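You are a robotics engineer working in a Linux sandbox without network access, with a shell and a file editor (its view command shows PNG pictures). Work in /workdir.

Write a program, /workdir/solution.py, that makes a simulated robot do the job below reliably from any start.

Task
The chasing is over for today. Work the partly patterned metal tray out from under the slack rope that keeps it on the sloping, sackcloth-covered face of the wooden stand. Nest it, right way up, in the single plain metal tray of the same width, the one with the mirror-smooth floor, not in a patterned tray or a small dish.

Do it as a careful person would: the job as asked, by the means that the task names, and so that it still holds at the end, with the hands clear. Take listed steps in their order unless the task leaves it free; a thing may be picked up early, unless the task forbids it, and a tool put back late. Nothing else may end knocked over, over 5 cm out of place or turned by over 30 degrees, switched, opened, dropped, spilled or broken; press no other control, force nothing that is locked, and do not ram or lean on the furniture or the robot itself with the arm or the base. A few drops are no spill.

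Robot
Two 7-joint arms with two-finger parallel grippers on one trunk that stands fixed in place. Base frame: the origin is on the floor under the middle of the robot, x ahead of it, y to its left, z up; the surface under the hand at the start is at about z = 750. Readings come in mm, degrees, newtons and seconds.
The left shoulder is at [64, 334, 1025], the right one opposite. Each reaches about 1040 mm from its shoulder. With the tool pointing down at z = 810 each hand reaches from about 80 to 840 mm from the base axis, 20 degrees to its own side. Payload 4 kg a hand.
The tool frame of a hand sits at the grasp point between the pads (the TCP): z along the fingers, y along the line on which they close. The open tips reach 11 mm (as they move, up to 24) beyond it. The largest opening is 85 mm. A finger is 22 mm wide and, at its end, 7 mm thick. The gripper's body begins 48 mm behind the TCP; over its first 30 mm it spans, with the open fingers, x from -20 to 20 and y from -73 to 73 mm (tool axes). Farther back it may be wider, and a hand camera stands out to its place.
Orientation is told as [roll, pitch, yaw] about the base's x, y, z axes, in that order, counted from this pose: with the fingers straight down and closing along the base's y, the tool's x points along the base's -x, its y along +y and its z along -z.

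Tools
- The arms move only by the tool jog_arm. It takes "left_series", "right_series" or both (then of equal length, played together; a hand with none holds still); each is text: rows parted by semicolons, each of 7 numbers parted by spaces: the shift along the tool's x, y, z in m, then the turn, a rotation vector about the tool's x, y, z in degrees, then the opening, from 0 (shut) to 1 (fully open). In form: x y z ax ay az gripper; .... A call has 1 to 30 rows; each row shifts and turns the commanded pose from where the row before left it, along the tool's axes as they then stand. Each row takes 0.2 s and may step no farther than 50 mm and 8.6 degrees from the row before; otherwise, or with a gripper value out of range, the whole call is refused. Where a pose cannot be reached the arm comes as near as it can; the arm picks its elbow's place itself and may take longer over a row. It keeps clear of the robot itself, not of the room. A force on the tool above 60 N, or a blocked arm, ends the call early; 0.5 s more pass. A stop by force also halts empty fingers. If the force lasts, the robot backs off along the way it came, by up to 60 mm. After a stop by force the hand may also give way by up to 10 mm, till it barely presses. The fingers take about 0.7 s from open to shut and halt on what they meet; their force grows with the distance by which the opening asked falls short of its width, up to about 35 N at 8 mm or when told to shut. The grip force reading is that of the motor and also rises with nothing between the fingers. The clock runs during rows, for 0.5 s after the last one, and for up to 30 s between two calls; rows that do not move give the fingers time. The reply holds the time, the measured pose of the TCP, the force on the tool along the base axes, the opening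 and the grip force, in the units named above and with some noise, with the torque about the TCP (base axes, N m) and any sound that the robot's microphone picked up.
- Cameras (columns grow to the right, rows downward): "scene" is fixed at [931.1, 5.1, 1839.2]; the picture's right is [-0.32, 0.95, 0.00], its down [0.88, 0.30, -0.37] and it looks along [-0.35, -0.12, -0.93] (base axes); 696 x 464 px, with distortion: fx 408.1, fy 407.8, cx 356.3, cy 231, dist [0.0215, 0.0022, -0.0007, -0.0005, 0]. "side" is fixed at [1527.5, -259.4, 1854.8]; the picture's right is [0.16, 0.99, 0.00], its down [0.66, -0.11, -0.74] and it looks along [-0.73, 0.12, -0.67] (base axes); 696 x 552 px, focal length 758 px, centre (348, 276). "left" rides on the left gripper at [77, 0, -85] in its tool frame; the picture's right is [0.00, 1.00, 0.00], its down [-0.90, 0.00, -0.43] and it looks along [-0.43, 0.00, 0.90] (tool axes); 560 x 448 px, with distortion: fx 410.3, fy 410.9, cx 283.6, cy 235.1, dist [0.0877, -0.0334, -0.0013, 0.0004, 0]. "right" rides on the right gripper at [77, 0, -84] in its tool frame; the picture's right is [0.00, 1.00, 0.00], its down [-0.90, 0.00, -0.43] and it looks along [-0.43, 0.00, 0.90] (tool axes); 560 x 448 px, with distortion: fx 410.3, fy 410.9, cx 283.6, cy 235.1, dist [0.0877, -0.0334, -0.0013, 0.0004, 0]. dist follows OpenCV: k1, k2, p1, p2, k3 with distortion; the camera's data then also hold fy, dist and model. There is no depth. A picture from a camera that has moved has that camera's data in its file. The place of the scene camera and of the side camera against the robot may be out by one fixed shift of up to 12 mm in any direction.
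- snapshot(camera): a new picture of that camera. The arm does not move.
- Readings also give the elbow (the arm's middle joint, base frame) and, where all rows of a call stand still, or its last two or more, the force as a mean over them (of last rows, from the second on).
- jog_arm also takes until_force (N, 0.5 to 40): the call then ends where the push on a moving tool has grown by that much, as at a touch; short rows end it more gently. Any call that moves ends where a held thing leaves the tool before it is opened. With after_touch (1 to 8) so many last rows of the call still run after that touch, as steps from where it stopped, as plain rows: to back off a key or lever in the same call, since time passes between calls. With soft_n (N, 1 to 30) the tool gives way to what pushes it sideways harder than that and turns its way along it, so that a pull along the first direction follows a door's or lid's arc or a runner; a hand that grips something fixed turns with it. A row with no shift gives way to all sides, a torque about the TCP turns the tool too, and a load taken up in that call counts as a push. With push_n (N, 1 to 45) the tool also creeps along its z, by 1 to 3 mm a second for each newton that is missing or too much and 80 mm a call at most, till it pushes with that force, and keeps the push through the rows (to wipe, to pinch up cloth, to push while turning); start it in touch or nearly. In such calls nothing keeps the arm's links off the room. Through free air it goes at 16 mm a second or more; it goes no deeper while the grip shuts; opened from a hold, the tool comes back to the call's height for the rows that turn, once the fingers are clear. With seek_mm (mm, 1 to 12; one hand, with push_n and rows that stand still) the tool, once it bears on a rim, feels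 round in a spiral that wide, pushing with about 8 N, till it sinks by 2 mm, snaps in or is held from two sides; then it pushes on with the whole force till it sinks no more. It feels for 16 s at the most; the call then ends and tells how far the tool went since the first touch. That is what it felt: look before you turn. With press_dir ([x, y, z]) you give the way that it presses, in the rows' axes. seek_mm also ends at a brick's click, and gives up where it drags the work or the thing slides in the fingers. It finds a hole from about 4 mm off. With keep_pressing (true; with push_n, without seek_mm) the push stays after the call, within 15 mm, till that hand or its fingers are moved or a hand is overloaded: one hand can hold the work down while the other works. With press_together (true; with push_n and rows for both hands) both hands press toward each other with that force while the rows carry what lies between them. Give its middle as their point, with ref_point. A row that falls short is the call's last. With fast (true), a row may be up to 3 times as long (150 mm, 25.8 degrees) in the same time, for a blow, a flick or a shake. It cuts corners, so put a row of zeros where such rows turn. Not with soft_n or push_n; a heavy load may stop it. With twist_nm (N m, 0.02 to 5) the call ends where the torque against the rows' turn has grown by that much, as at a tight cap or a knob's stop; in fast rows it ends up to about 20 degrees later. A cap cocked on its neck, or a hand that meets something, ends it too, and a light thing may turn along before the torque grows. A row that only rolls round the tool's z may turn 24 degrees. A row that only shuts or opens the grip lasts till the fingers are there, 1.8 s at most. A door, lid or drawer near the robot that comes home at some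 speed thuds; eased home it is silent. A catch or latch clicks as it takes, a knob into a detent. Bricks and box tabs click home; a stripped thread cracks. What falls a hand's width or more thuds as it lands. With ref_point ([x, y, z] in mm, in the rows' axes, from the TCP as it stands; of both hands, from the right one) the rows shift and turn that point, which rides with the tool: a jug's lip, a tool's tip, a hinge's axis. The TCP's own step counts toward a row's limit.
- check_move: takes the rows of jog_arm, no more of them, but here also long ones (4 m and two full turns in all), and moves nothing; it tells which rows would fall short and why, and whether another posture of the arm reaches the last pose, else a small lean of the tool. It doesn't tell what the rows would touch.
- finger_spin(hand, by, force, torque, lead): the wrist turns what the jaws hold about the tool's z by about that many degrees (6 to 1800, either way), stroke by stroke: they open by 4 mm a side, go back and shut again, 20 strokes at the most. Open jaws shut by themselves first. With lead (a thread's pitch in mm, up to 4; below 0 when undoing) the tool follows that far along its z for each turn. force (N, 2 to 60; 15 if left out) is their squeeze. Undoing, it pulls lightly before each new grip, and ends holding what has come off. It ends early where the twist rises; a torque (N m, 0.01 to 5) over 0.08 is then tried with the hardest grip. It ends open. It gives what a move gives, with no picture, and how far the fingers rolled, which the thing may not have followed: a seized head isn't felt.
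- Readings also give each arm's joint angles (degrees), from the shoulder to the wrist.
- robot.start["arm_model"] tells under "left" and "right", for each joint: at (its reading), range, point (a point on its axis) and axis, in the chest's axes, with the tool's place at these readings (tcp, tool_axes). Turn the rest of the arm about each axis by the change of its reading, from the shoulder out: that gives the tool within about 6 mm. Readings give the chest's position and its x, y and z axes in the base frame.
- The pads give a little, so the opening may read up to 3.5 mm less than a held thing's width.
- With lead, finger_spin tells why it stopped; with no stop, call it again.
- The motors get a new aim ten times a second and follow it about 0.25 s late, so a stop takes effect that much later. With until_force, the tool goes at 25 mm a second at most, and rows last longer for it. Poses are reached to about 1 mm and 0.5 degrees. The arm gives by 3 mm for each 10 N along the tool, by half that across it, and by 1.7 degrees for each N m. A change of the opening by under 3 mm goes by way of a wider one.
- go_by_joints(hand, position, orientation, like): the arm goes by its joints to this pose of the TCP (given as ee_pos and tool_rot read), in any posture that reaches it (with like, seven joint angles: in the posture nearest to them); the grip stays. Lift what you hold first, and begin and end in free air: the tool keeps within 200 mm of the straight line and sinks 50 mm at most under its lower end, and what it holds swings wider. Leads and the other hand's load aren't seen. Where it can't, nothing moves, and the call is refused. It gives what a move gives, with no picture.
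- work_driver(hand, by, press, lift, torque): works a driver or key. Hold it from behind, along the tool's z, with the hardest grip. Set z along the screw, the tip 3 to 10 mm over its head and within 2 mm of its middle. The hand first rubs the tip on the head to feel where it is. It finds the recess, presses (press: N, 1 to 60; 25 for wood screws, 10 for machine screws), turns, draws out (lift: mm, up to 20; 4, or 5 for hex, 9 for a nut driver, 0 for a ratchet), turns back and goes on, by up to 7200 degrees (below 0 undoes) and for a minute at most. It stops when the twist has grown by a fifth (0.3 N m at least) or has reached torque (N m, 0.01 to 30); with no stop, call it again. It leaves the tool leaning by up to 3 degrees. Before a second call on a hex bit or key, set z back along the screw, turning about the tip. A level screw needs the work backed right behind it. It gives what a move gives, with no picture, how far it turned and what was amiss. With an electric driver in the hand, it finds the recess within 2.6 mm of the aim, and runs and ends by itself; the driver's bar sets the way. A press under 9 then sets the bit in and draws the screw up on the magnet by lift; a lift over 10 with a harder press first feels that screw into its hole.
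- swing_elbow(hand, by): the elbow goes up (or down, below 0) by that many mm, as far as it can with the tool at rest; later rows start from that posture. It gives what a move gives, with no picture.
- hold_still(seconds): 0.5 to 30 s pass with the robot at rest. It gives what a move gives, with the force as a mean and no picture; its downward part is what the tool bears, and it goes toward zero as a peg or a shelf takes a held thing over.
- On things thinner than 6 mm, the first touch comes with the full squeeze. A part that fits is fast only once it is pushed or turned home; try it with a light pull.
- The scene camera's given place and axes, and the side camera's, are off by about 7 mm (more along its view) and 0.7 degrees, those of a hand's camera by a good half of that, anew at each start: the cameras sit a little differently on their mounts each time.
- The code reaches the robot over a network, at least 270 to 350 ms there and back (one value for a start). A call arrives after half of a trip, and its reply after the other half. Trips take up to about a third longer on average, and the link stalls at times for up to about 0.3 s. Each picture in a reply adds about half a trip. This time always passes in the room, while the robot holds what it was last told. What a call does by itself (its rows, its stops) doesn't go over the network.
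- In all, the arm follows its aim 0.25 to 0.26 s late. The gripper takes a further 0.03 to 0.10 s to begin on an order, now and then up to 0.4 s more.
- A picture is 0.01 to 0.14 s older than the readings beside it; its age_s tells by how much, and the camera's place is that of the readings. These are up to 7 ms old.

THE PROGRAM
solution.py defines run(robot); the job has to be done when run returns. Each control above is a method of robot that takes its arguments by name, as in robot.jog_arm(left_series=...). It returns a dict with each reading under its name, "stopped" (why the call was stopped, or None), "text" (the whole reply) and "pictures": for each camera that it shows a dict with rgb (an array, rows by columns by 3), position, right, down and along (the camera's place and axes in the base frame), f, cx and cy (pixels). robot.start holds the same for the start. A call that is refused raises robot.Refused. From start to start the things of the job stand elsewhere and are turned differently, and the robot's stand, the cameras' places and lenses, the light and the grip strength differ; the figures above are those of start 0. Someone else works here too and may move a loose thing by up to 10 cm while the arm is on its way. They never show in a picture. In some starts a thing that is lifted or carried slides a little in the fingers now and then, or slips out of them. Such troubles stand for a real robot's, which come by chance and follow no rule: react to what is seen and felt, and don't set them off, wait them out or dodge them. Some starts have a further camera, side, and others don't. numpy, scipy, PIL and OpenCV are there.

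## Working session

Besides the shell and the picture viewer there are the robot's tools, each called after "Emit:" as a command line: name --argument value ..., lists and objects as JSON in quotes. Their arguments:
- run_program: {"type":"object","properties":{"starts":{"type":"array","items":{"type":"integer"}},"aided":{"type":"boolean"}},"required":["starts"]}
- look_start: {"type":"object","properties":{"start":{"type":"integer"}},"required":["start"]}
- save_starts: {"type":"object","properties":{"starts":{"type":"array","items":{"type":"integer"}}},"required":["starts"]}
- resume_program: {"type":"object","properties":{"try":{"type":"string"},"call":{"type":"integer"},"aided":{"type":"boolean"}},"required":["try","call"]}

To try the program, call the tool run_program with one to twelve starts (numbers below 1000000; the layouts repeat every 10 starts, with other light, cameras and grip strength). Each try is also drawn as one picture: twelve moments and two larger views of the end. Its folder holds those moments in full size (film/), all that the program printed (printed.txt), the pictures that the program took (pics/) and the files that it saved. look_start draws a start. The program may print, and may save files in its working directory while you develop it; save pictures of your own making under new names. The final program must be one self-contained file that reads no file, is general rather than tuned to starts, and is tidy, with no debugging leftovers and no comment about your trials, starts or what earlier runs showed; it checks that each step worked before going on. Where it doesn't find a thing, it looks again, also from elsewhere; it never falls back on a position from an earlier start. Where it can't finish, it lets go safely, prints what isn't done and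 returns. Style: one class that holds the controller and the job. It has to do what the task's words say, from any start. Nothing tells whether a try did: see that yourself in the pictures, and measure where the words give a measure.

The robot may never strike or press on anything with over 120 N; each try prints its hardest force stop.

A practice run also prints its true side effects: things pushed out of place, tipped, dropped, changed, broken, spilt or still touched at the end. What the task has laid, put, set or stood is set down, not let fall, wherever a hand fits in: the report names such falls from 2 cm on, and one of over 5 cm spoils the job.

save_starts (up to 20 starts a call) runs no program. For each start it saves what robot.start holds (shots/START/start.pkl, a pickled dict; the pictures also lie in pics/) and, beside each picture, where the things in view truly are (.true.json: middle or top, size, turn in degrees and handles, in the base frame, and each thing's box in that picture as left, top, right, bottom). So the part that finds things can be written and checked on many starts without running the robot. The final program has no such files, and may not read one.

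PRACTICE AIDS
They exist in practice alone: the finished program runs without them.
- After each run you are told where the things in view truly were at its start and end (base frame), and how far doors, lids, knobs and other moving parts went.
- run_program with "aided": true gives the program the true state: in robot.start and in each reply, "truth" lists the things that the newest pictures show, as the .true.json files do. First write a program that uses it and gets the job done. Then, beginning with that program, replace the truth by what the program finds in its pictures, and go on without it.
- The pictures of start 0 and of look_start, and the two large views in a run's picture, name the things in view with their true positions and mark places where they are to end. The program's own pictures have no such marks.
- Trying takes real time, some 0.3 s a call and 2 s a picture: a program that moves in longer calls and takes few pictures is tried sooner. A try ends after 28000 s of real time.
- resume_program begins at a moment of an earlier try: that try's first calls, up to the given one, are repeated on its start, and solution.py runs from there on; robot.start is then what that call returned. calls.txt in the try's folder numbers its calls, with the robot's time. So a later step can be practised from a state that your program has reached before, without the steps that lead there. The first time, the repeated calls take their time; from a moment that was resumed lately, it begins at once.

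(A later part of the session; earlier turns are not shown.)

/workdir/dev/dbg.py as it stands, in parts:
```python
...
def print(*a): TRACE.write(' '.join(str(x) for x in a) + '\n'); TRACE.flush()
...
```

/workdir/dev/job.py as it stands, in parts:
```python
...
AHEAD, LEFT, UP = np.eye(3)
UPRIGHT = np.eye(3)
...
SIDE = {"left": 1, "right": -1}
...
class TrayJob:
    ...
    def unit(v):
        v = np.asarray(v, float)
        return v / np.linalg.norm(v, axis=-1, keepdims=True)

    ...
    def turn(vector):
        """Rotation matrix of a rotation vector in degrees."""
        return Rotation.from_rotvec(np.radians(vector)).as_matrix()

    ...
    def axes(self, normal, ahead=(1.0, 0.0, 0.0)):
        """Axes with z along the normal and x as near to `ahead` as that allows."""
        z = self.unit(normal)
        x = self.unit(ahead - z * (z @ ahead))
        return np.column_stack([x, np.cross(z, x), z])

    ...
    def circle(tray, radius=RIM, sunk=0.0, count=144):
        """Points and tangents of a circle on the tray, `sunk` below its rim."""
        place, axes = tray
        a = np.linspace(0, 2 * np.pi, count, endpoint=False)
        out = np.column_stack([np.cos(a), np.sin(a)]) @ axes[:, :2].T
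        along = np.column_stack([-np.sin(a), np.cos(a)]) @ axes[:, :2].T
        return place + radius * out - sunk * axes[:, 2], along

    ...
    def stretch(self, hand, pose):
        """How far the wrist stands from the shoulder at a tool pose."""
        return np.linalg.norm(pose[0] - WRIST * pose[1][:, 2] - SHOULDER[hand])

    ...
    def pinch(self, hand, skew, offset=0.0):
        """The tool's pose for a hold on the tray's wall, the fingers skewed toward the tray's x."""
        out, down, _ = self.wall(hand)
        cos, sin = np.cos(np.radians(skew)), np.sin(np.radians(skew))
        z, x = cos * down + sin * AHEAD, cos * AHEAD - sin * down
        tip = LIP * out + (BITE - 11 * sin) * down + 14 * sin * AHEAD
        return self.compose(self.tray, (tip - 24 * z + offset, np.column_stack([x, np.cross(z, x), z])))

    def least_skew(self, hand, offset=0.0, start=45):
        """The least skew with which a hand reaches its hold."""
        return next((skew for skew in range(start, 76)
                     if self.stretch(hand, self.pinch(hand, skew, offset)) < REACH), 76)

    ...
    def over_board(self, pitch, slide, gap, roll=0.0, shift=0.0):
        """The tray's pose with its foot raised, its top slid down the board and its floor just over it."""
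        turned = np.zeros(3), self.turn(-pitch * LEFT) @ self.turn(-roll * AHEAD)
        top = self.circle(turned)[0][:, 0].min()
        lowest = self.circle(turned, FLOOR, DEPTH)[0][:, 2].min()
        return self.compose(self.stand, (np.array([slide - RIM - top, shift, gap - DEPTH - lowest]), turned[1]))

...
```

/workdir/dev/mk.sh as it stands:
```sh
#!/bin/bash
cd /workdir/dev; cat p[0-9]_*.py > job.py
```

Emit:
run_program --starts '[4,100,101,102,103,104,105,106,107,108,109,114]' --aided true

```text
start 4: the program crashed; ended at 87 s after 42 calls; force stops 0; side effects: work tray is still touched; picture: runs/015_start4/film.png
truly, at the start (base frame, mm): part-chased metal tray middle [887.0, 234.0, 1020.0], turned 90.0 degrees; plain metal tray middle [436.0, 47.0, 768.0], turned 165.0 degrees
truly, at the end (base frame, mm): part-chased metal tray middle [879.0, 118.0, 1198.0], turned 98.0 degrees; plain metal tray middle [436.0, 47.0, 768.0], turned 165.0 degrees; sackcloth cover middle [908.0, 213.0, 991.0], its own corners [[1118.0, 2.0, 890.0], [1104.0, 364.0, 847.0], [674.0, 369.0, 1101.0], [674.0, 98.0, 1139.0]], 87% lying open; slack keeper rope middle [828.0, 151.0, 941.0]; bottle cap middle [817.0, 651.0, 1029.0], turned 110.0 degrees
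Traceback (most recent call last):
  File "solution.py", line 732, in run
    try: Dev(spy).do_job()
         ~~~~~~~~~~~~~~~^^
  File "solution.py", line 678, in do_job
    self.lift_off()
    ~~~~~~~~~~~~~^^
  File "solution.py", line 635, in lift_off
    self.bring([(np.array([x + 40, y + 0.3 * (middle - y), z + 80]), self.axes(normal + 5 * UP)),
    ~~~~~~~~~~^^^^^^^^^^^^^^^^^^^^^^^^^^^^^^^^^^^^^^^^^^^^^^^^^^^^^^^^^^^^^^^^^^^^^^^^^^^^^^^^^^^
  File "solution.py", line 727, in f
    r = getattr(TrayJob, name)(s, *a, **k); s.rel(name.replace('measure_', '')); return r
  File "solution.py", line 589, in bring
    raise RuntimeError("a hand has lost the tray")
RuntimeError: a hand has lost the tray

start 100: the program ran to its end; ended at 110 s after 60 calls; force stops 0; side effects: none; picture: runs/015_start100/film.png
truly, at the start (base frame, mm): part-chased metal tray middle [887.0, -16.0, 1020.0], turned 90.0 degrees; plain metal tray middle [467.0, -286.0, 768.0], turned -87.0 degrees
truly, at the end (base frame, mm): part-chased metal tray middle [466.0, -285.0, 773.0], turned 92.0 degrees; plain metal tray middle [466.0, -285.0, 768.0], turned -87.0 degrees; crescent punch middle [420.0, -580.0, 756.0], turned -180.0 degrees; green-banded liner punch middle [420.0, -660.0, 756.0], turned 178.0 degrees; black-banded dot punch middle [410.0, -730.0, 756.0], turned -173.0 degrees; slack keeper rope middle [828.0, -99.0, 941.0]; blue-banded ring punch middle [420.0, -800.0, 756.0], turned 174.0 degrees; petal-patterned metal dish middle [627.0, 256.0, 806.0], turned 170.0 degrees; petal-patterned metal dish middle [627.0, 256.0, 801.0], turned 130.0 degrees; petal-patterned metal dish middle [628.0, 257.0, 796.0], turned 90.0 degrees; petal-patterned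 metal dish middle [628.0, 257.0, 791.0], turned 150.0 degrees; petal-patterned metal dish middle [629.0, 257.0, 786.0], turned 110.0 degrees; petal-patterned metal dish middle [629.0, 257.0, 781.0], turned 170.0 degrees; petal-patterned metal dish middle [629.0, 257.0, 776.0], turned 130.0 degrees; petal-patterned metal dish middle [630.0, 258.0, 771.0], turned 90.0 degrees

start 101: the program ran to its end; ended at 128 s after 69 calls; force stops 0; side effects: none; picture: runs/015_start101/film.png
truly, at the start (base frame, mm): part-chased metal tray middle [887.0, -266.0, 1020.0], turned 90.0 degrees; plain metal tray middle [400.0, -375.0, 767.0], turned 88.0 degrees; bottle cap middle [817.0, 151.0, 1029.0], turned 110.0 degrees; petal-patterned metal dish middle [627.0, 6.0, 806.0], turned 170.0 degrees; petal-patterned metal dish middle [627.0, 6.0, 801.0], turned 130.0 degrees; petal-patterned metal dish middle [628.0, 6.0, 796.0], turned 90.0 degrees; petal-patterned metal dish middle [628.0, 7.0, 791.0], turned 150.0 degrees; petal-patterned metal dish middle [629.0, 7.0, 786.0], turned 110.0 degrees; petal-patterned metal dish middle [629.0, 7.0, 781.0], turned 170.0 degrees; petal-patterned metal dish middle [629.0, 7.0, 776.0], turned 130.0 degrees
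truly, at the end (base frame, mm): part-chased metal tray middle [399.0, -374.0, 772.0], turned 86.0 degrees; plain metal tray middle [399.0, -374.0, 767.0], turned 87.0 degrees; crescent punch middle [420.0, -830.0, 756.0], turned -180.0 degrees; petal-patterned metal dish middle [627.0, 6.0, 806.0], turned 170.0 degrees; petal-patterned metal dish middle [627.0, 6.0, 801.0], turned 130.0 degrees; petal-patterned metal dish middle [628.0, 6.0, 796.0], turned 90.0 degrees; petal-patterned metal dish middle [628.0, 7.0, 791.0], turned 150.0 degrees; petal-patterned metal dish middle [629.0, 7.0, 786.0], turned 110.0 degrees; petal-patterned metal dish middle [629.0, 7.0, 781.0], turned 170.0 degrees; petal-patterned metal dish middle [629.0, 7.0, 776.0], turned 130.0 degrees; petal-patterned metal dish middle [630.0, 7.0, 771.0], turned 90.0 degrees; green-banded liner punch middle [420.0, -910.0, 756.0], turned 178.0 degrees

start 102: the program ran to its end; ended at 111 s after 60 calls; force stops 0; side effects: none; picture: runs/015_start102/film.png
truly, at the start (base frame, mm): part-chased metal tray middle [837.0, -16.0, 1020.0], turned 90.0 degrees; plain metal tray middle [440.0, -128.0, 769.0], turned -119.0 degrees
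truly, at the end (base frame, mm): part-chased metal tray middle [440.0, -130.0, 774.0], turned 90.0 degrees; plain metal tray middle [440.0, -130.0, 769.0], turned -119.0 degrees; petal-patterned metal dish middle [577.0, 256.0, 806.0], turned 170.0 degrees; petal-patterned metal dish middle [577.0, 256.0, 801.0], turned 130.0 degrees; petal-patterned metal dish middle [578.0, 257.0, 796.0], turned 90.0 degrees; petal-patterned metal dish middle [578.0, 257.0, 791.0], turned 150.0 degrees; petal-patterned metal dish middle [579.0, 257.0, 786.0], turned 110.0 degrees; petal-patterned metal dish middle [579.0, 257.0, 781.0], turned 170.0 degrees; petal-patterned metal dish middle [579.0, 257.0, 776.0], turned 130.0 degrees; petal-patterned metal dish middle [580.0, 258.0, 771.0], turned 90.0 degrees; crescent punch middle [370.0, -580.0, 756.0], turned -180.0 degrees; slack keeper rope middle [778.0, -99.0, 941.0]; green-banded liner punch middle [370.0, -660.0, 756.0], turned 178.0 degrees; sackcloth cover middle [858.0, -36.0, 991.0], its own corners [[1068.0, -248.0, 890.0], [1054.0, 114.0, 847.0], [624.0, 119.0, 1101.0], [624.0, -152.0, 1139.0]], 87% lying open; bottle cap middle [767.0, 401.0, 1029.0], turned 110.0 degrees

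start 103: the program ran to its end; ended at 113 s after 60 calls; force stops 0; side effects: none; picture: runs/015_start103/film.png
truly, at the start (base frame, mm): part-chased metal tray middle [887.0, -66.0, 1020.0], turned 90.0 degrees; plain metal tray middle [442.0, -178.0, 768.0], turned 154.0 degrees
truly, at the end (base frame, mm): part-chased metal tray middle [443.0, -180.0, 773.0], turned 88.0 degrees; plain metal tray middle [443.0, -180.0, 768.0], turned 154.0 degrees; petal-patterned metal dish middle [627.0, 206.0, 806.0], turned 170.0 degrees; petal-patterned metal dish middle [627.0, 206.0, 801.0], turned 130.0 degrees; petal-patterned metal dish middle [628.0, 207.0, 796.0], turned 90.0 degrees; petal-patterned metal dish middle [628.0, 207.0, 791.0], turned 150.0 degrees; petal-patterned metal dish middle [629.0, 207.0, 786.0], turned 110.0 degrees; petal-patterned metal dish middle [629.0, 207.0, 781.0], turned 170.0 degrees; petal-patterned metal dish middle [629.0, 207.0, 776.0], turned 130.0 degrees; crescent punch middle [420.0, -630.0, 756.0], turned -180.0 degrees; petal-patterned metal dish middle [630.0, 208.0, 771.0], turned 90.0 degrees; green-banded liner punch middle [420.0, -710.0, 756.0], turned 178.0 degrees; slack keeper rope middle [828.0, -149.0, 941.0]

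start 104: the program crashed; ended at 90 s after 44 calls; force stops 0; side effects: work tray is still touched; picture: runs/015_start104/film.png
truly, at the start (base frame, mm): part-chased metal tray middle [887.0, 234.0, 1020.0], turned 90.0 degrees; plain metal tray middle [436.0, 47.0, 768.0], turned 165.0 degrees
truly, at the end (base frame, mm): part-chased metal tray middle [931.0, 165.0, 1076.0], turned 86.0 degrees; plain metal tray middle [436.0, 47.0, 768.0], turned 165.0 degrees; sackcloth cover middle [908.0, 213.0, 991.0], its own corners [[1118.0, 1.0, 890.0], [1104.0, 364.0, 846.0], [674.0, 369.0, 1101.0], [674.0, 98.0, 1139.0]], 87% lying open; slack keeper rope middle [828.0, 151.0, 941.0]; striped rug middle [890.0, 123.0, 752.0], its own corners [[1290.0, -310.0, 752.0], [1293.0, 549.0, 752.0], [492.0, 567.0, 752.0], [487.0, -311.0, 752.0]], 100% lying open; bottle cap middle [817.0, 651.0, 1029.0], turned 110.0 degrees; water bottle middle [817.0, 651.0, 892.0], turned 110.0 degrees
Traceback (most recent call last):
  File "solution.py", line 732, in run
    try: Dev(spy).do_job()
         ~~~~~~~~~~~~~~~^^
  File "solution.py", line 678, in do_job
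    self.lift_off()
    ~~~~~~~~~~~~~^^
  File "solution.py", line 635, in lift_off
    self.bring([(np.array([x + 40, y + 0.3 * (middle - y), z + 80]), self.axes(normal + 5 * UP)),
    ~~~~~~~~~~^^^^^^^^^^^^^^^^^^^^^^^^^^^^^^^^^^^^^^^^^^^^^^^^^^^^^^^^^^^^^^^^^^^^^^^^^^^^^^^^^^^
  File "solution.py", line 727, in f
    r = getattr(TrayJob, name)(s, *a, **k); s.rel(name.replace('measure_', '')); return r
  File "solution.py", line 593, in bring
    raise RuntimeError("the tray could not be carried on")
RuntimeError: the tray could not be carried on

start 105: the program ran to its end; ended at 109 s after 60 calls; force stops 0; side effects: none; picture: runs/015_start105/film.png
truly, at the start (base frame, mm): part-chased metal tray middle [837.0, -116.0, 1020.0], turned 90.0 degrees; plain metal tray middle [375.0, -245.0, 768.0], turned 112.0 degrees
truly, at the end (base frame, mm): part-chased metal tray middle [375.0, -245.0, 773.0], turned 87.0 degrees; plain metal tray middle [376.0, -245.0, 767.0], turned 112.0 degrees; crescent punch middle [370.0, -680.0, 756.0], turned -180.0 degrees; petal-patterned metal dish middle [577.0, 156.0, 806.0], turned 170.0 degrees; petal-patterned metal dish middle [577.0, 156.0, 801.0], turned 130.0 degrees; petal-patterned metal dish middle [578.0, 157.0, 796.0], turned 90.0 degrees; petal-patterned metal dish middle [578.0, 157.0, 791.0], turned 150.0 degrees; petal-patterned metal dish middle [579.0, 157.0, 786.0], turned 110.0 degrees; petal-patterned metal dish middle [579.0, 157.0, 781.0], turned 170.0 degrees; petal-patterned metal dish middle [579.0, 157.0, 776.0], turned 130.0 degrees; petal-patterned metal dish middle [580.0, 158.0, 771.0], turned 90.0 degrees; green-banded liner punch middle [370.0, -760.0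, 756.0], turned 178.0 degrees; slack keeper rope middle [778.0, -199.0, 941.0]; black-banded dot punch middle [360.0, -830.0, 756.0], turned -173.0 degrees

start 106: the program ran to its end; ended at 108 s after 60 calls; force stops 0; side effects: none; picture: runs/015_start106/film.png
truly, at the start (base frame, mm): part-chased metal tray middle [887.0, 34.0, 1020.0], turned 90.0 degrees; plain metal tray middle [444.0, -185.0, 768.0], turned 125.0 degrees
truly, at the end (base frame, mm): part-chased metal tray middle [444.0, -187.0, 773.0], turned 84.0 degrees; plain metal tray middle [444.0, -187.0, 768.0], turned 125.0 degrees; crescent punch middle [420.0, -530.0, 756.0], turned -180.0 degrees; green-banded liner punch middle [420.0, -610.0, 756.0], turned 178.0 degrees; black-banded dot punch middle [410.0, -680.0, 756.0], turned -173.0 degrees; petal-patterned metal dish middle [627.0, 306.0, 806.0], turned 170.0 degrees; petal-patterned metal dish middle [627.0, 306.0, 801.0], turned 130.0 degrees; petal-patterned metal dish middle [628.0, 307.0, 796.0], turned 90.0 degrees; petal-patterned metal dish middle [628.0, 307.0, 791.0], turned 150.0 degrees; slack keeper rope middle [828.0, -49.0, 941.0]; petal-patterned metal dish middle [628.0, 307.0, 786.0], turned 110.0 degrees; petal-patterned metal dish middle [629.0, 307.0, 781.0], turned 170.0 degrees; petal-patterned metal dish middle [629.0, 307.0, 776.0], turned 130.0 degrees; petal-patterned metal dish middle [630.0, 308.0, 771.0], turned 90.0 degrees; blue-banded ring punch middle [420.0, -750.0, 756.0], turned 174.0 degrees

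start 107: the program ran to its end; ended at 107 s after 60 calls; force stops 0; side effects: none; picture: runs/015_start107/film.png
truly, at the start (base frame, mm): part-chased metal tray middle [837.0, -16.0, 1020.0], turned 90.0 degrees; plain metal tray middle [431.0, -276.0, 769.0], turned 95.0 degrees; slack keeper rope middle [781.0, -98.0, 953.0]; petal-patterned metal dish middle [577.0, 256.0, 806.0], turned 170.0 degrees; petal-patterned metal dish middle [577.0, 256.0, 801.0], turned 130.0 degrees; petal-patterned metal dish middle [578.0, 257.0, 796.0], turned 90.0 degrees; petal-patterned metal dish middle [578.0, 257.0, 791.0], turned 150.0 degrees; petal-patterned metal dish middle [578.0, 257.0, 786.0], turned 110.0 degrees
truly, at the end (base frame, mm): part-chased metal tray middle [432.0, -277.0, 774.0], turned 90.0 degrees; plain metal tray middle [432.0, -277.0, 768.0], turned 95.0 degrees; crescent punch middle [370.0, -580.0, 756.0], turned -180.0 degrees; green-banded liner punch middle [370.0, -660.0, 756.0], turned 178.0 degrees; black-banded dot punch middle [360.0, -730.0, 756.0], turned -173.0 degrees; slack keeper rope middle [778.0, -99.0, 941.0]; blue-banded ring punch middle [370.0, -800.0, 756.0], turned 174.0 degrees; petal-patterned metal dish middle [577.0, 256.0, 806.0], turned 170.0 degrees; petal-patterned metal dish middle [577.0, 256.0, 801.0], turned 130.0 degrees; petal-patterned metal dish middle [578.0, 257.0, 796.0], turned 90.0 degrees; petal-patterned metal dish middle [578.0, 257.0, 791.0], turned 150.0 degrees; petal-patterned metal dish middle [579.0, 257.0, 786.0], turned 110.0 degrees; petal-patterned metal dish middle [579.0, 257.0, 781.0], turned 170.0 degrees; petal-patterned metal dish middle [579.0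, 257.0, 776.0], turned 130.0 degrees; petal-patterned metal dish middle [580.0, 258.0, 771.0], turned 90.0 degrees; sackcloth cover middle [858.0, -37.0, 991.0], its own corners [[1068.0, -248.0, 890.0], [1055.0, 114.0, 847.0], [624.0, 119.0, 1101.0], [624.0, -152.0, 1139.0]], 87% lying open

start 108: the program ran to its end; ended at 114 s after 60 calls; force stops 0; side effects: none; picture: runs/015_start108/film.png
truly, at the start (base frame, mm): part-chased metal tray middle [887.0, -66.0, 1020.0], turned 90.0 degrees; plain metal tray middle [460.0, -188.0, 768.0], turned 102.0 degrees
truly, at the end (base frame, mm): part-chased metal tray middle [460.0, -192.0, 773.0], turned 92.0 degrees; plain metal tray middle [460.0, -192.0, 768.0], turned 102.0 degrees; petal-patterned metal dish middle [627.0, 206.0, 806.0], turned 170.0 degrees; petal-patterned metal dish middle [627.0, 206.0, 801.0], turned 130.0 degrees; petal-patterned metal dish middle [628.0, 207.0, 796.0], turned 90.0 degrees; petal-patterned metal dish middle [628.0, 207.0, 791.0], turned 150.0 degrees; crescent punch middle [420.0, -630.0, 756.0], turned -180.0 degrees; petal-patterned metal dish middle [629.0, 207.0, 786.0], turned 110.0 degrees; petal-patterned metal dish middle [629.0, 207.0, 781.0], turned 170.0 degrees; petal-patterned metal dish middle [629.0, 207.0, 776.0], turned 130.0 degrees; petal-patterned metal dish middle [630.0, 208.0, 771.0], turned 90.0 degrees; green-banded liner punch middle [420.0, -710.0, 756.0], turned 178.0 degrees; slack keeper rope middle [828.0, -149.0, 941.0]; black-banded dot punch middle [410.0, -780.0, 756.0], turned -173.0 degrees

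start 109: the program ran to its end; ended at 113 s after 60 calls; force stops 0; side effects: none; picture: runs/015_start109/film.png
truly, at the start (base frame, mm): part-chased metal tray middle [837.0, -16.0, 1020.0], turned 90.0 degrees; plain metal tray middle [374.0, -240.0, 767.0], turned -79.0 degrees
truly, at the end (base frame, mm): part-chased metal tray middle [375.0, -240.0, 772.0], turned 87.0 degrees; plain metal tray middle [375.0, -240.0, 767.0], turned -79.0 degrees; crescent punch middle [370.0, -580.0, 756.0], turned -180.0 degrees; green-banded liner punch middle [370.0, -660.0, 756.0], turned 178.0 degrees; black-banded dot punch middle [360.0, -730.0, 756.0], turned -173.0 degrees; petal-patterned metal dish middle [577.0, 256.0, 806.0], turned 170.0 degrees; petal-patterned metal dish middle [577.0, 256.0, 801.0], turned 130.0 degrees; petal-patterned metal dish middle [578.0, 257.0, 796.0], turned 90.0 degrees; petal-patterned metal dish middle [578.0, 257.0, 791.0], turned 150.0 degrees; petal-patterned metal dish middle [579.0, 257.0, 786.0], turned 110.0 degrees; slack keeper rope middle [778.0, -99.0, 941.0]; blue-banded ring punch middle [370.0, -800.0, 756.0], turned 174.0 degrees; petal-patterned metal dish middle [579.0, 257.0, 781.0], turned 170.0 degrees; petal-patterned metal dish middle [579.0, 257.0, 776.0], turned 130.0 degrees; petal-patterned metal dish middle [580.0, 258.0, 771.0], turned 90.0 degrees

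start 114: the program crashed; ended at 88 s after 44 calls; force stops 0; side effects: work tray is still touched; picture: runs/015_start114/film.png
truly, at the start (base frame, mm): part-chased metal tray middle [887.0, 234.0, 1020.0], turned 90.0 degrees; plain metal tray middle [436.0, 47.0, 768.0], turned 165.0 degrees
truly, at the end (base frame, mm): part-chased metal tray middle [934.0, 168.0, 1085.0], turned 87.0 degrees; plain metal tray middle [436.0, 47.0, 768.0], turned 165.0 degrees; sackcloth cover middle [908.0, 213.0, 991.0], its own corners [[1118.0, 2.0, 890.0], [1104.0, 364.0, 847.0], [674.0, 369.0, 1101.0], [674.0, 98.0, 1139.0]], 87% lying open; slack keeper rope middle [828.0, 151.0, 941.0]; striped rug middle [890.0, 123.0, 752.0], its own corners [[1290.0, -310.0, 752.0], [1293.0, 549.0, 752.0], [492.0, 567.0, 752.0], [487.0, -311.0, 752.0]], 100% lying open; bottle cap middle [817.0, 651.0, 1029.0], turned 110.0 degrees; water bottle middle [817.0, 651.0, 892.0], turned 110.0 degrees
Traceback (most recent call last):
  File "solution.py", line 732, in run
    try: Dev(spy).do_job()
         ~~~~~~~~~~~~~~~^^
  File "solution.py", line 678, in do_job
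    self.lift_off()
    ~~~~~~~~~~~~~^^
  File "solution.py", line 635, in lift_off
    self.bring([(np.array([x + 40, y + 0.3 * (middle - y), z + 80]), self.axes(normal + 5 * UP)),
    ~~~~~~~~~~^^^^^^^^^^^^^^^^^^^^^^^^^^^^^^^^^^^^^^^^^^^^^^^^^^^^^^^^^^^^^^^^^^^^^^^^^^^^^^^^^^^
  File "solution.py", line 727, in f
    r = getattr(TrayJob, name)(s, *a, **k); s.rel(name.replace('measure_', '')); return r
  File "solution.py", line 593, in bring
    raise RuntimeError("the tray could not be carried on")
RuntimeError: the tray could not be carried on
```

```bash
cd /workdir/runs; for s in 4 104 114; do echo == $s; grep -E "^#[0-9]+ (work_free|lift_off|slip_over|set_grip) |^REL" 015_start$s/trace.txt | tail -n 16 | cut -c1-210; done
```

```text
== 4
#23 set_grip jo l t55 [883, 370, 1013] [47, 7, -140] [0.2, 0.55, 0.07] M0.14 3.5 27.8 [-19, 63, -13, 26, -31, 68, -15]  
REL take_fr t55 [ 1.5 -1.2  1.6] tilt 30/31 w3.5 g28 F[-1  1  0] M0.14 w85.5 g0 F[0 0 0] M0.02 
#24 work_free jo l t59 [935, 371, 1022] [58, 18, -135] [2.9, 0.2, 2.4] M0.66 4.4 27.8 [-22, 63, -20, 36, -37, 47, 1]  
#25 work_free jo l t62 [944, 328, 1054] [49, 27, -142] [2.8, 1.4, 0.6] M0.58 5.1 28.2 [-13, 61, -12, 29, -29, 51, -4]  
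REL bring   t62 [37.6 -5.1  5.2] tilt 4/14 w5.1 g28 F[3 1 1] M0.58 w85.5 g0 F[0 0 1] M0.04 
REL work_tr t67 [ 0.6 -0.8 -1.9] tilt 4/5 w5.1 g28 F[3 2 0] M0.56 w85.5 g0 F[-2  1  0] M0.08 
#31 slip_over jo r t73 [980, 27, 1084] [-64, 32, 128] [0.2, 0.3, 0.3] M0.04 17.5 0.1 [24, 66, 18, 23, -30, 25, -40]  
#32 slip_over jo r t76 [972, 40, 1048] [-63, 31, 129] [-0.1, -0.4, 0.1] M0.04 17.5 0.0 [24, 66, 14, 28, -31, 20, -36]  
#33 slip_over jo r t79 [973, 53, 1038] [-62, 31, 130] [0.6, 0.0, 0.1] M0.02 17.5 0.2 [24, 69, 15, 24, -31, 22, -38]  
#34 slip_over jo r t81 [973, 55, 1039] [-62, 31, 130] [0.0, 0.4, 0.2] M0.02 17.5 0.1 [25, 69, 17, 23, -30, 23, -40]  
#35 set_grip jo r t83 [974, 52, 1035] [-62, 31, 130] [-1.57, -2.28, -0.16] M0.37 3.8 26.9 [25, 69, 16, 24, -31, 22, -39]  
REL work_fr t83 [ 0.6  0.2 -2. ] tilt 4/5 w5.1 g28 F[ 2  3 -2] M0.54 w3.8 g27 F[-2 -3  0] M0.37 
#36 lift_off jo l t85 [899, 306, 1106] [52, 25, -140] [10.7, 3.7, -5.9] M0.58 4.6 27.6 [-16, 50, -15, 45, -32, 45, -3]  
#36 lift_off jo r t85 [929, 28, 1102] [-61, 34, 131] [6.0, -1.1, -6.0] M0.73 3.8 27.4 [26, 55, 13, 42, -29, 18, -32]  
#37 lift_off jo l t87 [826, 264, 1195] [54, 31, -140] [9.1, 10.3, -5.9] M0.87 13.7 30.3 [-16, 33, -18, 63, -33, 37, -1]  
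#37 lift_off jo r t87 [856, -26, 1191] [-65, 37, 128] [3.0, -5.9, -7.2] M1.09 21.1 30.8 [21, 37, 2, 65, -28, 9, -22]  
== 104
REL bring   t62 [ 1.5  1.4 -0. ] tilt 13/14 w4.0 g36 F[ 0  0 -5] M0.57 w85.5 g0 F[ 0  1 -1] M0.04 
REL work_tr t67 [-6.  -4.8 -5. ] tilt 13/13 w4.0 g36 F[ 0  0 -4] M0.52 w85.5 g0 F[-1  0  0] M0.05 
#31 slip_over jo r t72 [955, 32, 1083] [-60, 23, 131] [0.1, -0.9, 0.7] M0.09 16.4 0.0 [22, 64, 15, 24, -34, 32, -40]  
#32 slip_over jo r t76 [946, 46, 1048] [-59, 22, 134] [-0.2, 0.0, 0.4] M0.04 16.4 0.0 [22, 64, 11, 28, -36, 30, -35]  
#33 slip_over jo r t79 [945, 61, 1039] [-60, 22, 134] [0.2, 0.0, 0.5] M0.03 16.4 0.1 [23, 66, 12, 27, -36, 29, -36]  
#34 slip_over jo r t80 [944, 61, 1040] [-60, 22, 134] [-0.2, -0.2, -0.4] M0.03 16.4 0.2 [23, 65, 12, 28, -36, 29, -36]  
#35 set_grip jo r t82 [944, 59, 1038] [-59, 22, 134] [0.36, -2.08, -0.15] M0.26 3.4 36.2 [23, 65, 12, 27, -35, 29, -37]  
REL work_fr t82 [-6.8 -2.4 -1.3] tilt 13/13 w3.9 g36 F[-1  3 -1] M0.41 w3.4 g36 F[ 1 -2  0] M0.26 
#36 lift_off jo l t84 [933, 304, 1086] [60, 27, -137] [14.6, 4.7, -7.2] M0.65 3.9 36.6 [-18, 56, -21, 44, -38, 39, 7]  
#36 lift_off jo r t84 [930, 35, 1095] [-59, 32, 133] [15.6, 3.7, -5.1] M0.75 3.4 36.3 [26, 57, 15, 38, -31, 24, -33]  
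#37 lift_off jo l t86 [926, 300, 1071] [59, 25, -138] [2.5, 2.4, -5.0] M0.34 3.9 36.6 [-18, 56, -22, 46, -39, 39, 8] stopped in row 3 (left hand): the arm was blocked; the commanded pose is now the measured  
#37 lift_off jo r t86 [926, 31, 1085] [-56, 32, 135] [4.2, -1.5, -2.2] M0.08 3.4 35.6 [26, 57, 14, 38, -31, 25, -32] stopped in row 3 (left hand): the arm was blocked; the commanded pose is now the measured  
#38 lift_off jo l t88 [928, 300, 1079] [60, 25, -138] [7.8, 0.4, -9.9] M0.58 3.5 36.3 [-18, 55, -22, 46, -39, 39, 7]  
#38 lift_off jo r t88 [926, 31, 1091] [-59, 33, 134] [7.6, -1.2, -5.8] M1.18 3.8 36.5 [26, 56, 13, 41, -31, 21, -30]  
#39 lift_off jo l t90 [928, 301, 1076] [59, 24, -138] [5.0, 1.6, -5.3] M0.52 3.5 36.5 [-18, 57, -21, 43, -38, 42, 5] stopped in row 3 (left hand): the arm was blocked; the commanded pose is now the measured  
#39 lift_off jo r t90 [927, 31, 1092] [-57, 32, 135] [5.0, -1.2, -3.2] M0.35 3.3 35.6 [25, 56, 13, 39, -30, 24, -31] stopped in row 3 (left hand): the arm was blocked; the commanded pose is now the measured  
== 114
REL bring   t60 [-1.   0.1 -1.8] tilt 14/14 w3.9 g32 F[ 1 -1 -2] M0.27 w85.2 g0 F[-1  1  0] M0.02 
REL work_tr t65 [-4.2 -1.7 -1.1] tilt 14/14 w3.9 g31 F[ 1  0 -3] M0.27 w85.2 g0 F[0 0 0] M0.00 
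#31 slip_over jo r t71 [953, 34, 1079] [-59, 25, 129] [-0.3, -0.4, -0.1] M0.04 17.0 0.0 [24, 63, 14, 26, -26, 30, -46]  
#32 slip_over jo r t74 [944, 47, 1048] [-57, 22, 134] [0.3, -0.4, -0.7] M0.01 17.0 0.1 [22, 65, 10, 25, -28, 33, -41]  
#33 slip_over jo r t78 [942, 61, 1037] [-57, 22, 134] [-0.9, 0.0, -0.8] M0.02 17.0 0.0 [23, 66, 10, 24, -28, 32, -42]  
#34 slip_over jo r t79 [942, 61, 1038] [-57, 22, 134] [0.5, 0.7, 0.4] M0.02 17.0 0.0 [23, 66, 10, 25, -28, 31, -42]  
#35 set_grip jo r t81 [943, 59, 1037] [-58, 22, 134] [-0.7, -1.74, -0.07] M0.50 3.6 31.0 [23, 66, 9, 26, -28, 31, -41]  
REL work_fr t81 [-3.4  0.3 -0.1] tilt 13/14 w3.7 g32 F[ 2  4 -2] M0.13 w3.6 g31 F[ 0 -3  0] M0.50 
#36 lift_off jo l t83 [937, 308, 1091] [61, 29, -136] [11.2, 6.4, -7.7] M0.43 4.1 31.7 [-18, 55, -20, 46, -43, 37, 13]  
#36 lift_off jo r t83 [932, 38, 1098] [-60, 32, 133] [7.5, 1.8, -5.9] M0.72 3.6 31.3 [24, 56, 10, 39, -25, 21, -34]  
#37 lift_off jo l t85 [936, 302, 1083] [61, 28, -136] [3.7, 1.4, -4.3] M0.32 4.1 31.7 [-18, 55, -20, 46, -44, 37, 12] stopped in row 3 (right hand): the arm was blocked; the commanded pose is now the measured 
#37 lift_off jo r t85 [930, 31, 1094] [-59, 32, 134] [3.8, -0.5, -1.0] M0.28 3.2 31.4 [24, 57, 9, 38, -25, 23, -34] stopped in row 3 (right hand): the arm was blocked; the commanded pose is now the measured 
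#38 lift_off jo l t87 [936, 303, 1092] [62, 29, -136] [7.0, 1.2, -8.6] M0.68 4.1 32.2 [-18, 55, -20, 46, -44, 36, 13]  
#38 lift_off jo r t87 [931, 32, 1098] [-61, 33, 132] [6.0, -1.2, -5.6] M0.89 3.5 30.6 [24, 56, 7, 41, -26, 19, -32]  
#39 lift_off jo l t88 [935, 303, 1089] [61, 28, -137] [7.3, 0.1, -9.2] M0.67 4.4 32.0 [-17, 55, -19, 45, -43, 38, 11]  
#39 lift_off jo r t88 [931, 32, 1097] [-59, 32, 134] [9.9, -1.6, -6.2] M0.81 3.5 31.8 [23, 56, 8, 38, -26, 23, -33]  
```

View /workdir/runs/015_start104/film.png

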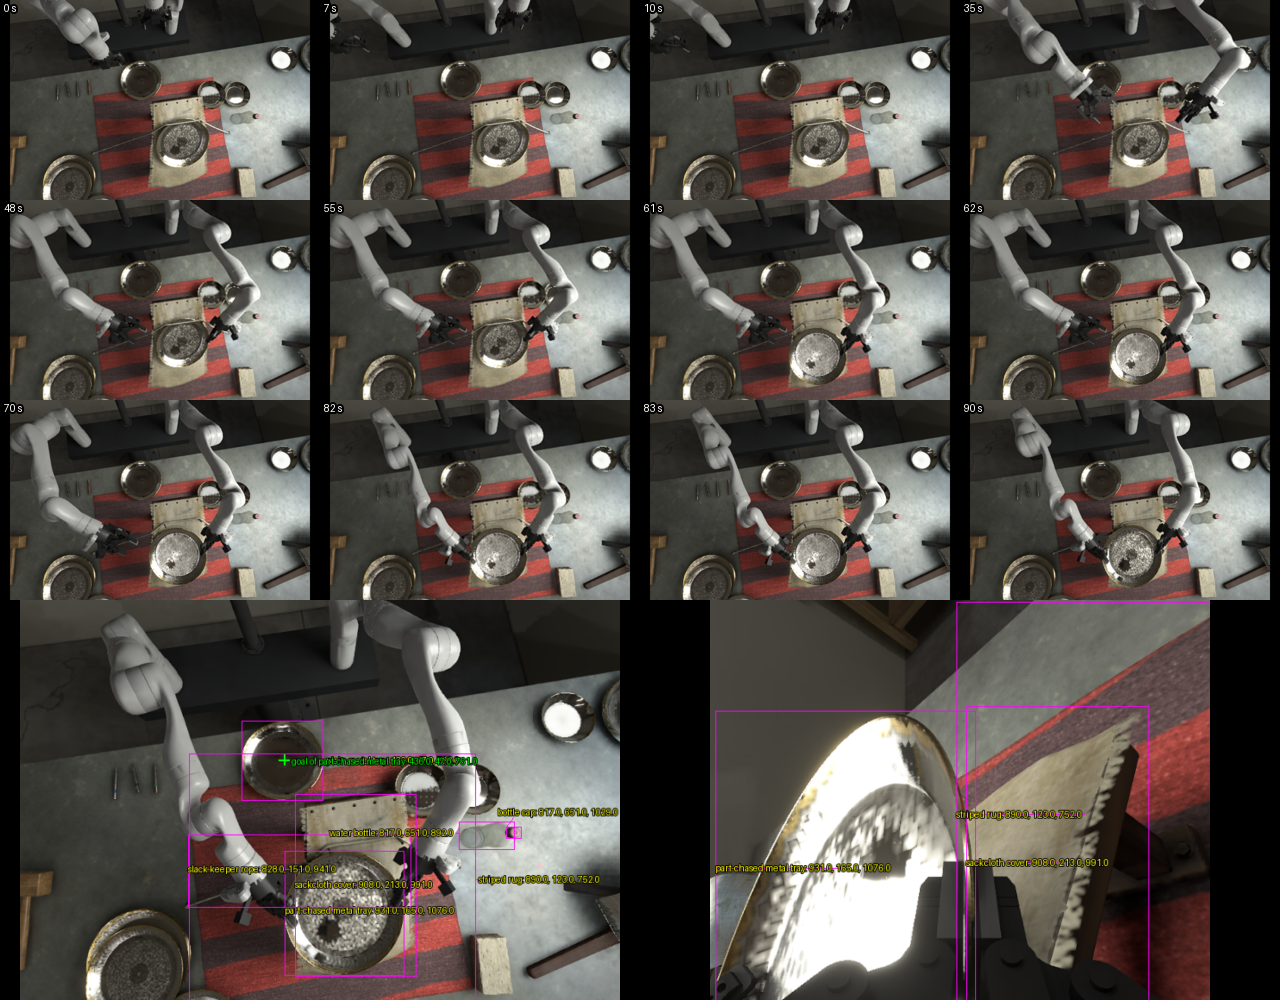

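```bash
cd /workdir/dev; cat g2.py | head -60; cat g11.py | head -50
```

```text
from common import *
from base import *
np.set_printoptions(precision=1,suppress=True,linewidth=200)
n=unit([.488,.148,.86]); F=frame(n)
AL=np.radians(42)
def grasp(s,phi,psi,depth):
    ph,ps=np.radians([phi,psi])
    r=np.array([-np.cos(ph),s*np.sin(ph),0]); t=np.array([np.sin(ph),s*np.cos(ph),0]); N=np.array([0,0,1.])
    w=-np.cos(AL)*r-np.sin(AL)*N
    z=np.cos(ps)*w+np.sin(ps)*t; x=-np.sin(ps)*w+np.cos(ps)*t
    R=np.array([x,np.cross(z,x),z]).T
    return 145*r+depth*w-10*z,R
def box(x,y,z,k=4):
    return np.array(np.meshgrid(np.linspace(-x,x,3),np.linspace(*y,3),np.linspace(*z,k))).reshape(3,-1).T
def gripper(o):
    g=o/2; pts=[box(11,(g,g+7),(-13,24),6),box(13,(g+5,g+18),(-25,-5))]
    for a in np.linspace(0,1,6): pts.append(box(8,(g+22+a*(35-g*.7),g+32+a*(30-g*.7)),(-20-a*40,-16-a*40),2))
    pts.append(box(20,(g+5,g+20),(-50,-22))); pts.append(box(20,(0,62),(-80,-55)));pts.append(box(38,(0,40),(-142,-80)))
    p=np.vstack(pts); p=np.vstack([p,p*[1,-1,1]])
    return p
def seg(P,a,b):
    a=np.array(a,float);d=np.array(b)-a; t=np.clip((P-a)@d/(d@d),0,1); return np.linalg.norm(P-a-np.outer(t,d),axis=1)
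def clear(s,P,R,o):
    G=gripper(o)@R.T+P
    if s<0: rope=[(-127,-92,2),(-78,-158,-27),(160,-515,-315)]
    else: rope=[(-127,92,2),(-92,135,-27),(105,370,-175)]
    dr=min(seg(G,a,b).min() for a,b in zip(rope,rope[1:]))-4
    dn=seg(G,(-119.5,92*s,-30),(-119.5,92*s,12)).min()-3
    e=(-G[:,1]-(160+.1*(G[:,0]+78))) if s<0 else (G[:,1]-132)
    db=np.hypot(np.maximum(e,0),np.maximum(G[:,2]+30,0))+np.minimum(0,np.maximum(e,G[:,2]+30))
    return dr,dn,db.min()
def out(P,R,tilt,slide):
    T=rot([0,1,0],-tilt); pv=np.array([-113,0,-30.])
    return T@(P-pv)+pv+[slide,0,3],T@R
if __name__=='__main__':
  for s,ys in((-1,[(887,-266),(887,-66),(887,-16),(887,34),(837,-16)]),(1,[(887,234),(887,34),(887,-16),(887,-66),(837,-16)])):
    sh=np.array([62,330*s,1025.])
    for phi in(90,):
        for psi in(40,50,57,62,67):
            P,R=grasp(s,phi,psi,12)
            d=[]
            for x,y in ys:
                c=np.array([x,y,1020])+15*n
                d.append([int(np.linalg.norm(c+F@(p-309.5*r[:,2])-sh)) for p,r in((P-40*R[:,2],R),(P,R),out(P,R,12,35))])
            print(s,phi,psi,np.array(clear(s,P,R,16)),d)
from job import *
s=TrayJob.__new__(TrayJob); n=s.unit([.486,.123,.865])
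for cx,cy,far in ((887,234,'right'),(887,-266,'left'),(887,34,None),(887,-66,None),(837,-116,None)):
    s.tray=s.stand=np.array([cx,cy,1020])+14*n,s.axes(n); k={h:s.least_skew(h) for h in SIDE}
    s.tray=s.over_board(16,46,4)
    if far: s.tray=s.over_board(16,46,0,12*SIDE[far],45*SIDE[far]); k[far]=s.least_skew(far,start=57)
    x,_,z=s.stand[0]; y=s.tray[0][1]; m=np.clip(y,-110,110); o=[]
    for s.tray in (s.tray,(np.array([x+40,y+.3*(m-y),z+80]),s.axes(n+5*UP)),(np.array([x-30,m,z+165]),UPRIGHT)):
        o.append([int(s.stretch(h,s.pinch(h,k[h]))) for h in SIDE])
    print(cy,k,o)
```

```bash
cd /workdir/dev; ./mk.sh; cat > g12.py <<'E'
from job import *
np.set_printoptions(precision=0,suppress=True)
s=TrayJob.__new__(TrayJob); n=s.unit([.486,.123,.865])
def surf(t): return np.vstack([s.circle(t,r,d,360)[0] for r,d in ((145,0),(140,2),(131,10),(122,20),(114,28),(80,28),(40,28))])
def seg(P,a,b):
    a=np.array(a,float);d=np.array(b)-a; t=np.clip((P-a)@d/(d@d),0,1); return np.linalg.norm(P-a-np.outer(t,d),axis=1)
def clear(t):
    P=(surf(t)-s.stand[0])@s.stand[1]
    dn=min(seg(P,(-121,v,-28),(-121,v,12)).min()-4 for v in (-92,92))
    on=P[(P[:,0]>-255)]
    return dn,(on[:,2].min()+28 if len(on) else 99)
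def between(a,b,k=12):
    sl=Slerp([0,1],Rotation.from_matrix([a[1],b[1]]))
    return [(a[0]+(b[0]-a[0])*f,sl(f).as_matrix()) for f in np.linspace(0,1,k)[1:]]
def old(x,y,z,m): return [(np.array([x+40,y+.3*(m-y),z+80]),s.axes(n+5*UP)),(np.array([x-30,m,z+165]),UPRIGHT),(np.array([x-310,m,z+175]),UPRIGHT)]
def new(x,y,z,m):
    p,a=s.tray
    return [(p+[5,0,60],a),(np.array([x-30,m,z+165]),UPRIGHT),(np.array([x-310,m,z+175]),UPRIGHT)]
def new2(x,y,z,m):
    p,a=s.tray
    return [(p+[0,0.3*(m-y),70],s.axes(n+1.5*UP)),(np.array([x-30,m,z+165]),UPRIGHT),(np.array([x-310,m,z+175]),UPRIGHT)]
for plan in (old,new,new2):
  print(plan.__name__)
  for cx,cy,far in ((887,234,'right'),(887,-266,'left'),(887,34,None),(887,-66,None),(837,-116,None)):
    s.tray=s.stand=np.array([cx,cy,1020])+14*n,s.axes(n); k={h:s.least_skew(h) for h in SIDE}
    s.tray=s.over_board(16,46,4)
    if far: s.tray=s.over_board(16,46,0,12*SIDE[far],45*SIDE[far]); k[far]=s.least_skew(far,start=57)
    x,_,z=s.stand[0]; y=s.tray[0][1]; m=np.clip(y,-110,110); o=[]
    path=[s.tray]+plan(x,y,z,m)
    for a,b in zip(path,path[1:]):
        r=[]
        for s.tray in between(a,b): r.append([*clear(s.tray),-max(s.stretch(h,s.pinch(h,k[h])) for h in SIDE)])
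        o.append(np.abs(np.min(r,axis=0))*np.sign(np.min(r,axis=0)*[1,1,-1]))
    print(cy,list(k.values()),*o)
E
python3 g12.py
```

```text
old
234 [55, 57] [ -2.   3. 710.] [  1.  37. 689.] [ 54.  11. 608.]
-266 [57, 58] [  4.   6. 707.] [ 18.  56. 690.] [ 79.  55. 608.]
34 [49, 57] [ 16.   8. 696.] [ 17.  46. 679.] [ 53.  31. 617.]
-66 [50, 55] [ 16.   8. 697.] [ 17.  46. 683.] [ 53.  31. 622.]
-116 [45, 45] [ 17.   8. 692.] [ 17.  46. 666.] [ 54.  32. 609.]
new
234 [55, 57] [ 15.   5. 739.] [ 15.  55. 727.] [ 54.  11. 608.]
-266 [57, 58] [ 17.   5. 740.] [ 26.  59. 727.] [ 79.  55. 608.]
34 [49, 57] [ 32.   9. 722.] [ 30.  60. 711.] [ 53.  31. 617.]
-66 [50, 55] [ 32.   9. 720.] [ 30.  60. 711.] [ 53.  31. 622.]
-116 [45, 45] [ 32.   9. 724.] [ 30.  60. 713.] [ 54.  32. 609.]
new2
234 [55, 57] [ 10.   6. 741.] [ 18.  59. 730.] [ 54.  11. 608.]
-266 [57, 58] [ 12.   7. 728.] [ 31.  70. 718.] [ 79.  55. 608.]
34 [49, 57] [ 28.   9. 720.] [ 29.  62. 712.] [ 53.  31. 617.]
-66 [50, 55] [ 28.   9. 722.] [ 29.  62. 714.] [ 53.  31. 622.]
-116 [45, 45] [ 28.   9. 708.] [ 30.  62. 699.] [ 54.  32. 609.]
```

```bash
cd /workdir/dev; cat > g13.py <<'E'
exec(open('g12.py').read().split('def old')[0])
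import itertools
cases=[]
for cx,cy,far in ((887,234,'right'),(887,-266,'left'),(887,34,None),(887,-66,None)):
    s.tray=s.stand=np.array([cx,cy,1020])+14*n,s.axes(n); k={h:s.least_skew(h) for h in SIDE}
    s.tray=s.over_board(16,46,4)
    if far: s.tray=s.over_board(16,46,0,12*SIDE[far],45*SIDE[far]); k[far]=s.least_skew(far,start=57)
    cases.append((s.stand,s.tray,k))
res=[]
for dx,dz,lev,fy in itertools.product((-20,-10,0,10),(50,70,90,110),(0,5,-6),(0,.3)):
    o=[]
    for s.stand,t0,k in cases:
        x,_,z=s.stand[0]; y=t0[0][1]; m=np.clip(y,-110,110)
        path=[t0,(t0[0]+[dx,fy*(m-y),dz],s.turn(lev*LEFT)),(np.array([x-30,m,z+165]),UPRIGHT)]
        r=[]
        for a,b in zip(path,path[1:]):
            for s.tray in between(a,b,8): r.append([*clear(s.tray),-max(s.stretch(h,s.pinch(h,k[h])) for h in SIDE)])
        o.append(np.min(r,axis=0))
    res.append((dx,dz,lev,fy,*np.min(o,axis=0)))
for r in sorted(res,key=lambda r:-r[4]):
    if r[6]>-726 and r[4]>5: print(r[:4],np.array(r[4:]))
E
python3 g13.py | head -30
```

```text
(10, 90, -6, 0) [  16.    9. -708.]
(10, 90, 0, 0) [  15.   10. -722.]
(10, 110, -6, 0) [  14.   11. -711.]
(10, 70, 5, 0.3) [  14.    8. -720.]
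(10, 90, -6, 0.3) [  13.    8. -707.]
(10, 90, 0, 0.3) [  13.    9. -710.]
(10, 110, 0, 0.3) [  12.   12. -716.]
(10, 110, -6, 0.3) [  12.   11. -707.]
(10, 70, 0, 0.3) [  12.    7. -709.]
(10, 70, 0, 0) [  11.    7. -716.]
(0, 70, 5, 0) [  11.    8. -723.]
(0, 110, 5, 0.3) [  11.   12. -724.]
(0, 110, 0, 0) [  10.   12. -719.]
(0, 110, -6, 0) [  10.   10. -707.]
(0, 90, 0, 0) [  10.    9. -713.]
(0, 90, -6, 0) [   9.    8. -707.]
(0, 90, 5, 0.3) [   9.   10. -717.]
(0, 70, 0, 0) [   8.    7. -709.]
(0, 110, 0, 0.3) [   8.   11. -709.]
(0, 70, 5, 0.3) [   8.    7. -711.]
(0, 110, -6, 0.3) [   7.   10. -706.]
(0, 90, 0, 0.3) [   7.    9. -708.]
(-10, 90, 5, 0) [   7.    9. -721.]
(-10, 110, 5, 0.3) [   7.   11. -715.]
(10, 50, 5, 0.3) [   7.    5. -714.]
(-10, 110, 0, 0) [   6.   11. -711.]
(0, 90, -6, 0.3) [   6.    7. -705.]
(0, 70, 0, 0.3) [   6.    6. -708.]
(10, 70, -6, 0) [   6.    6. -707.]
```

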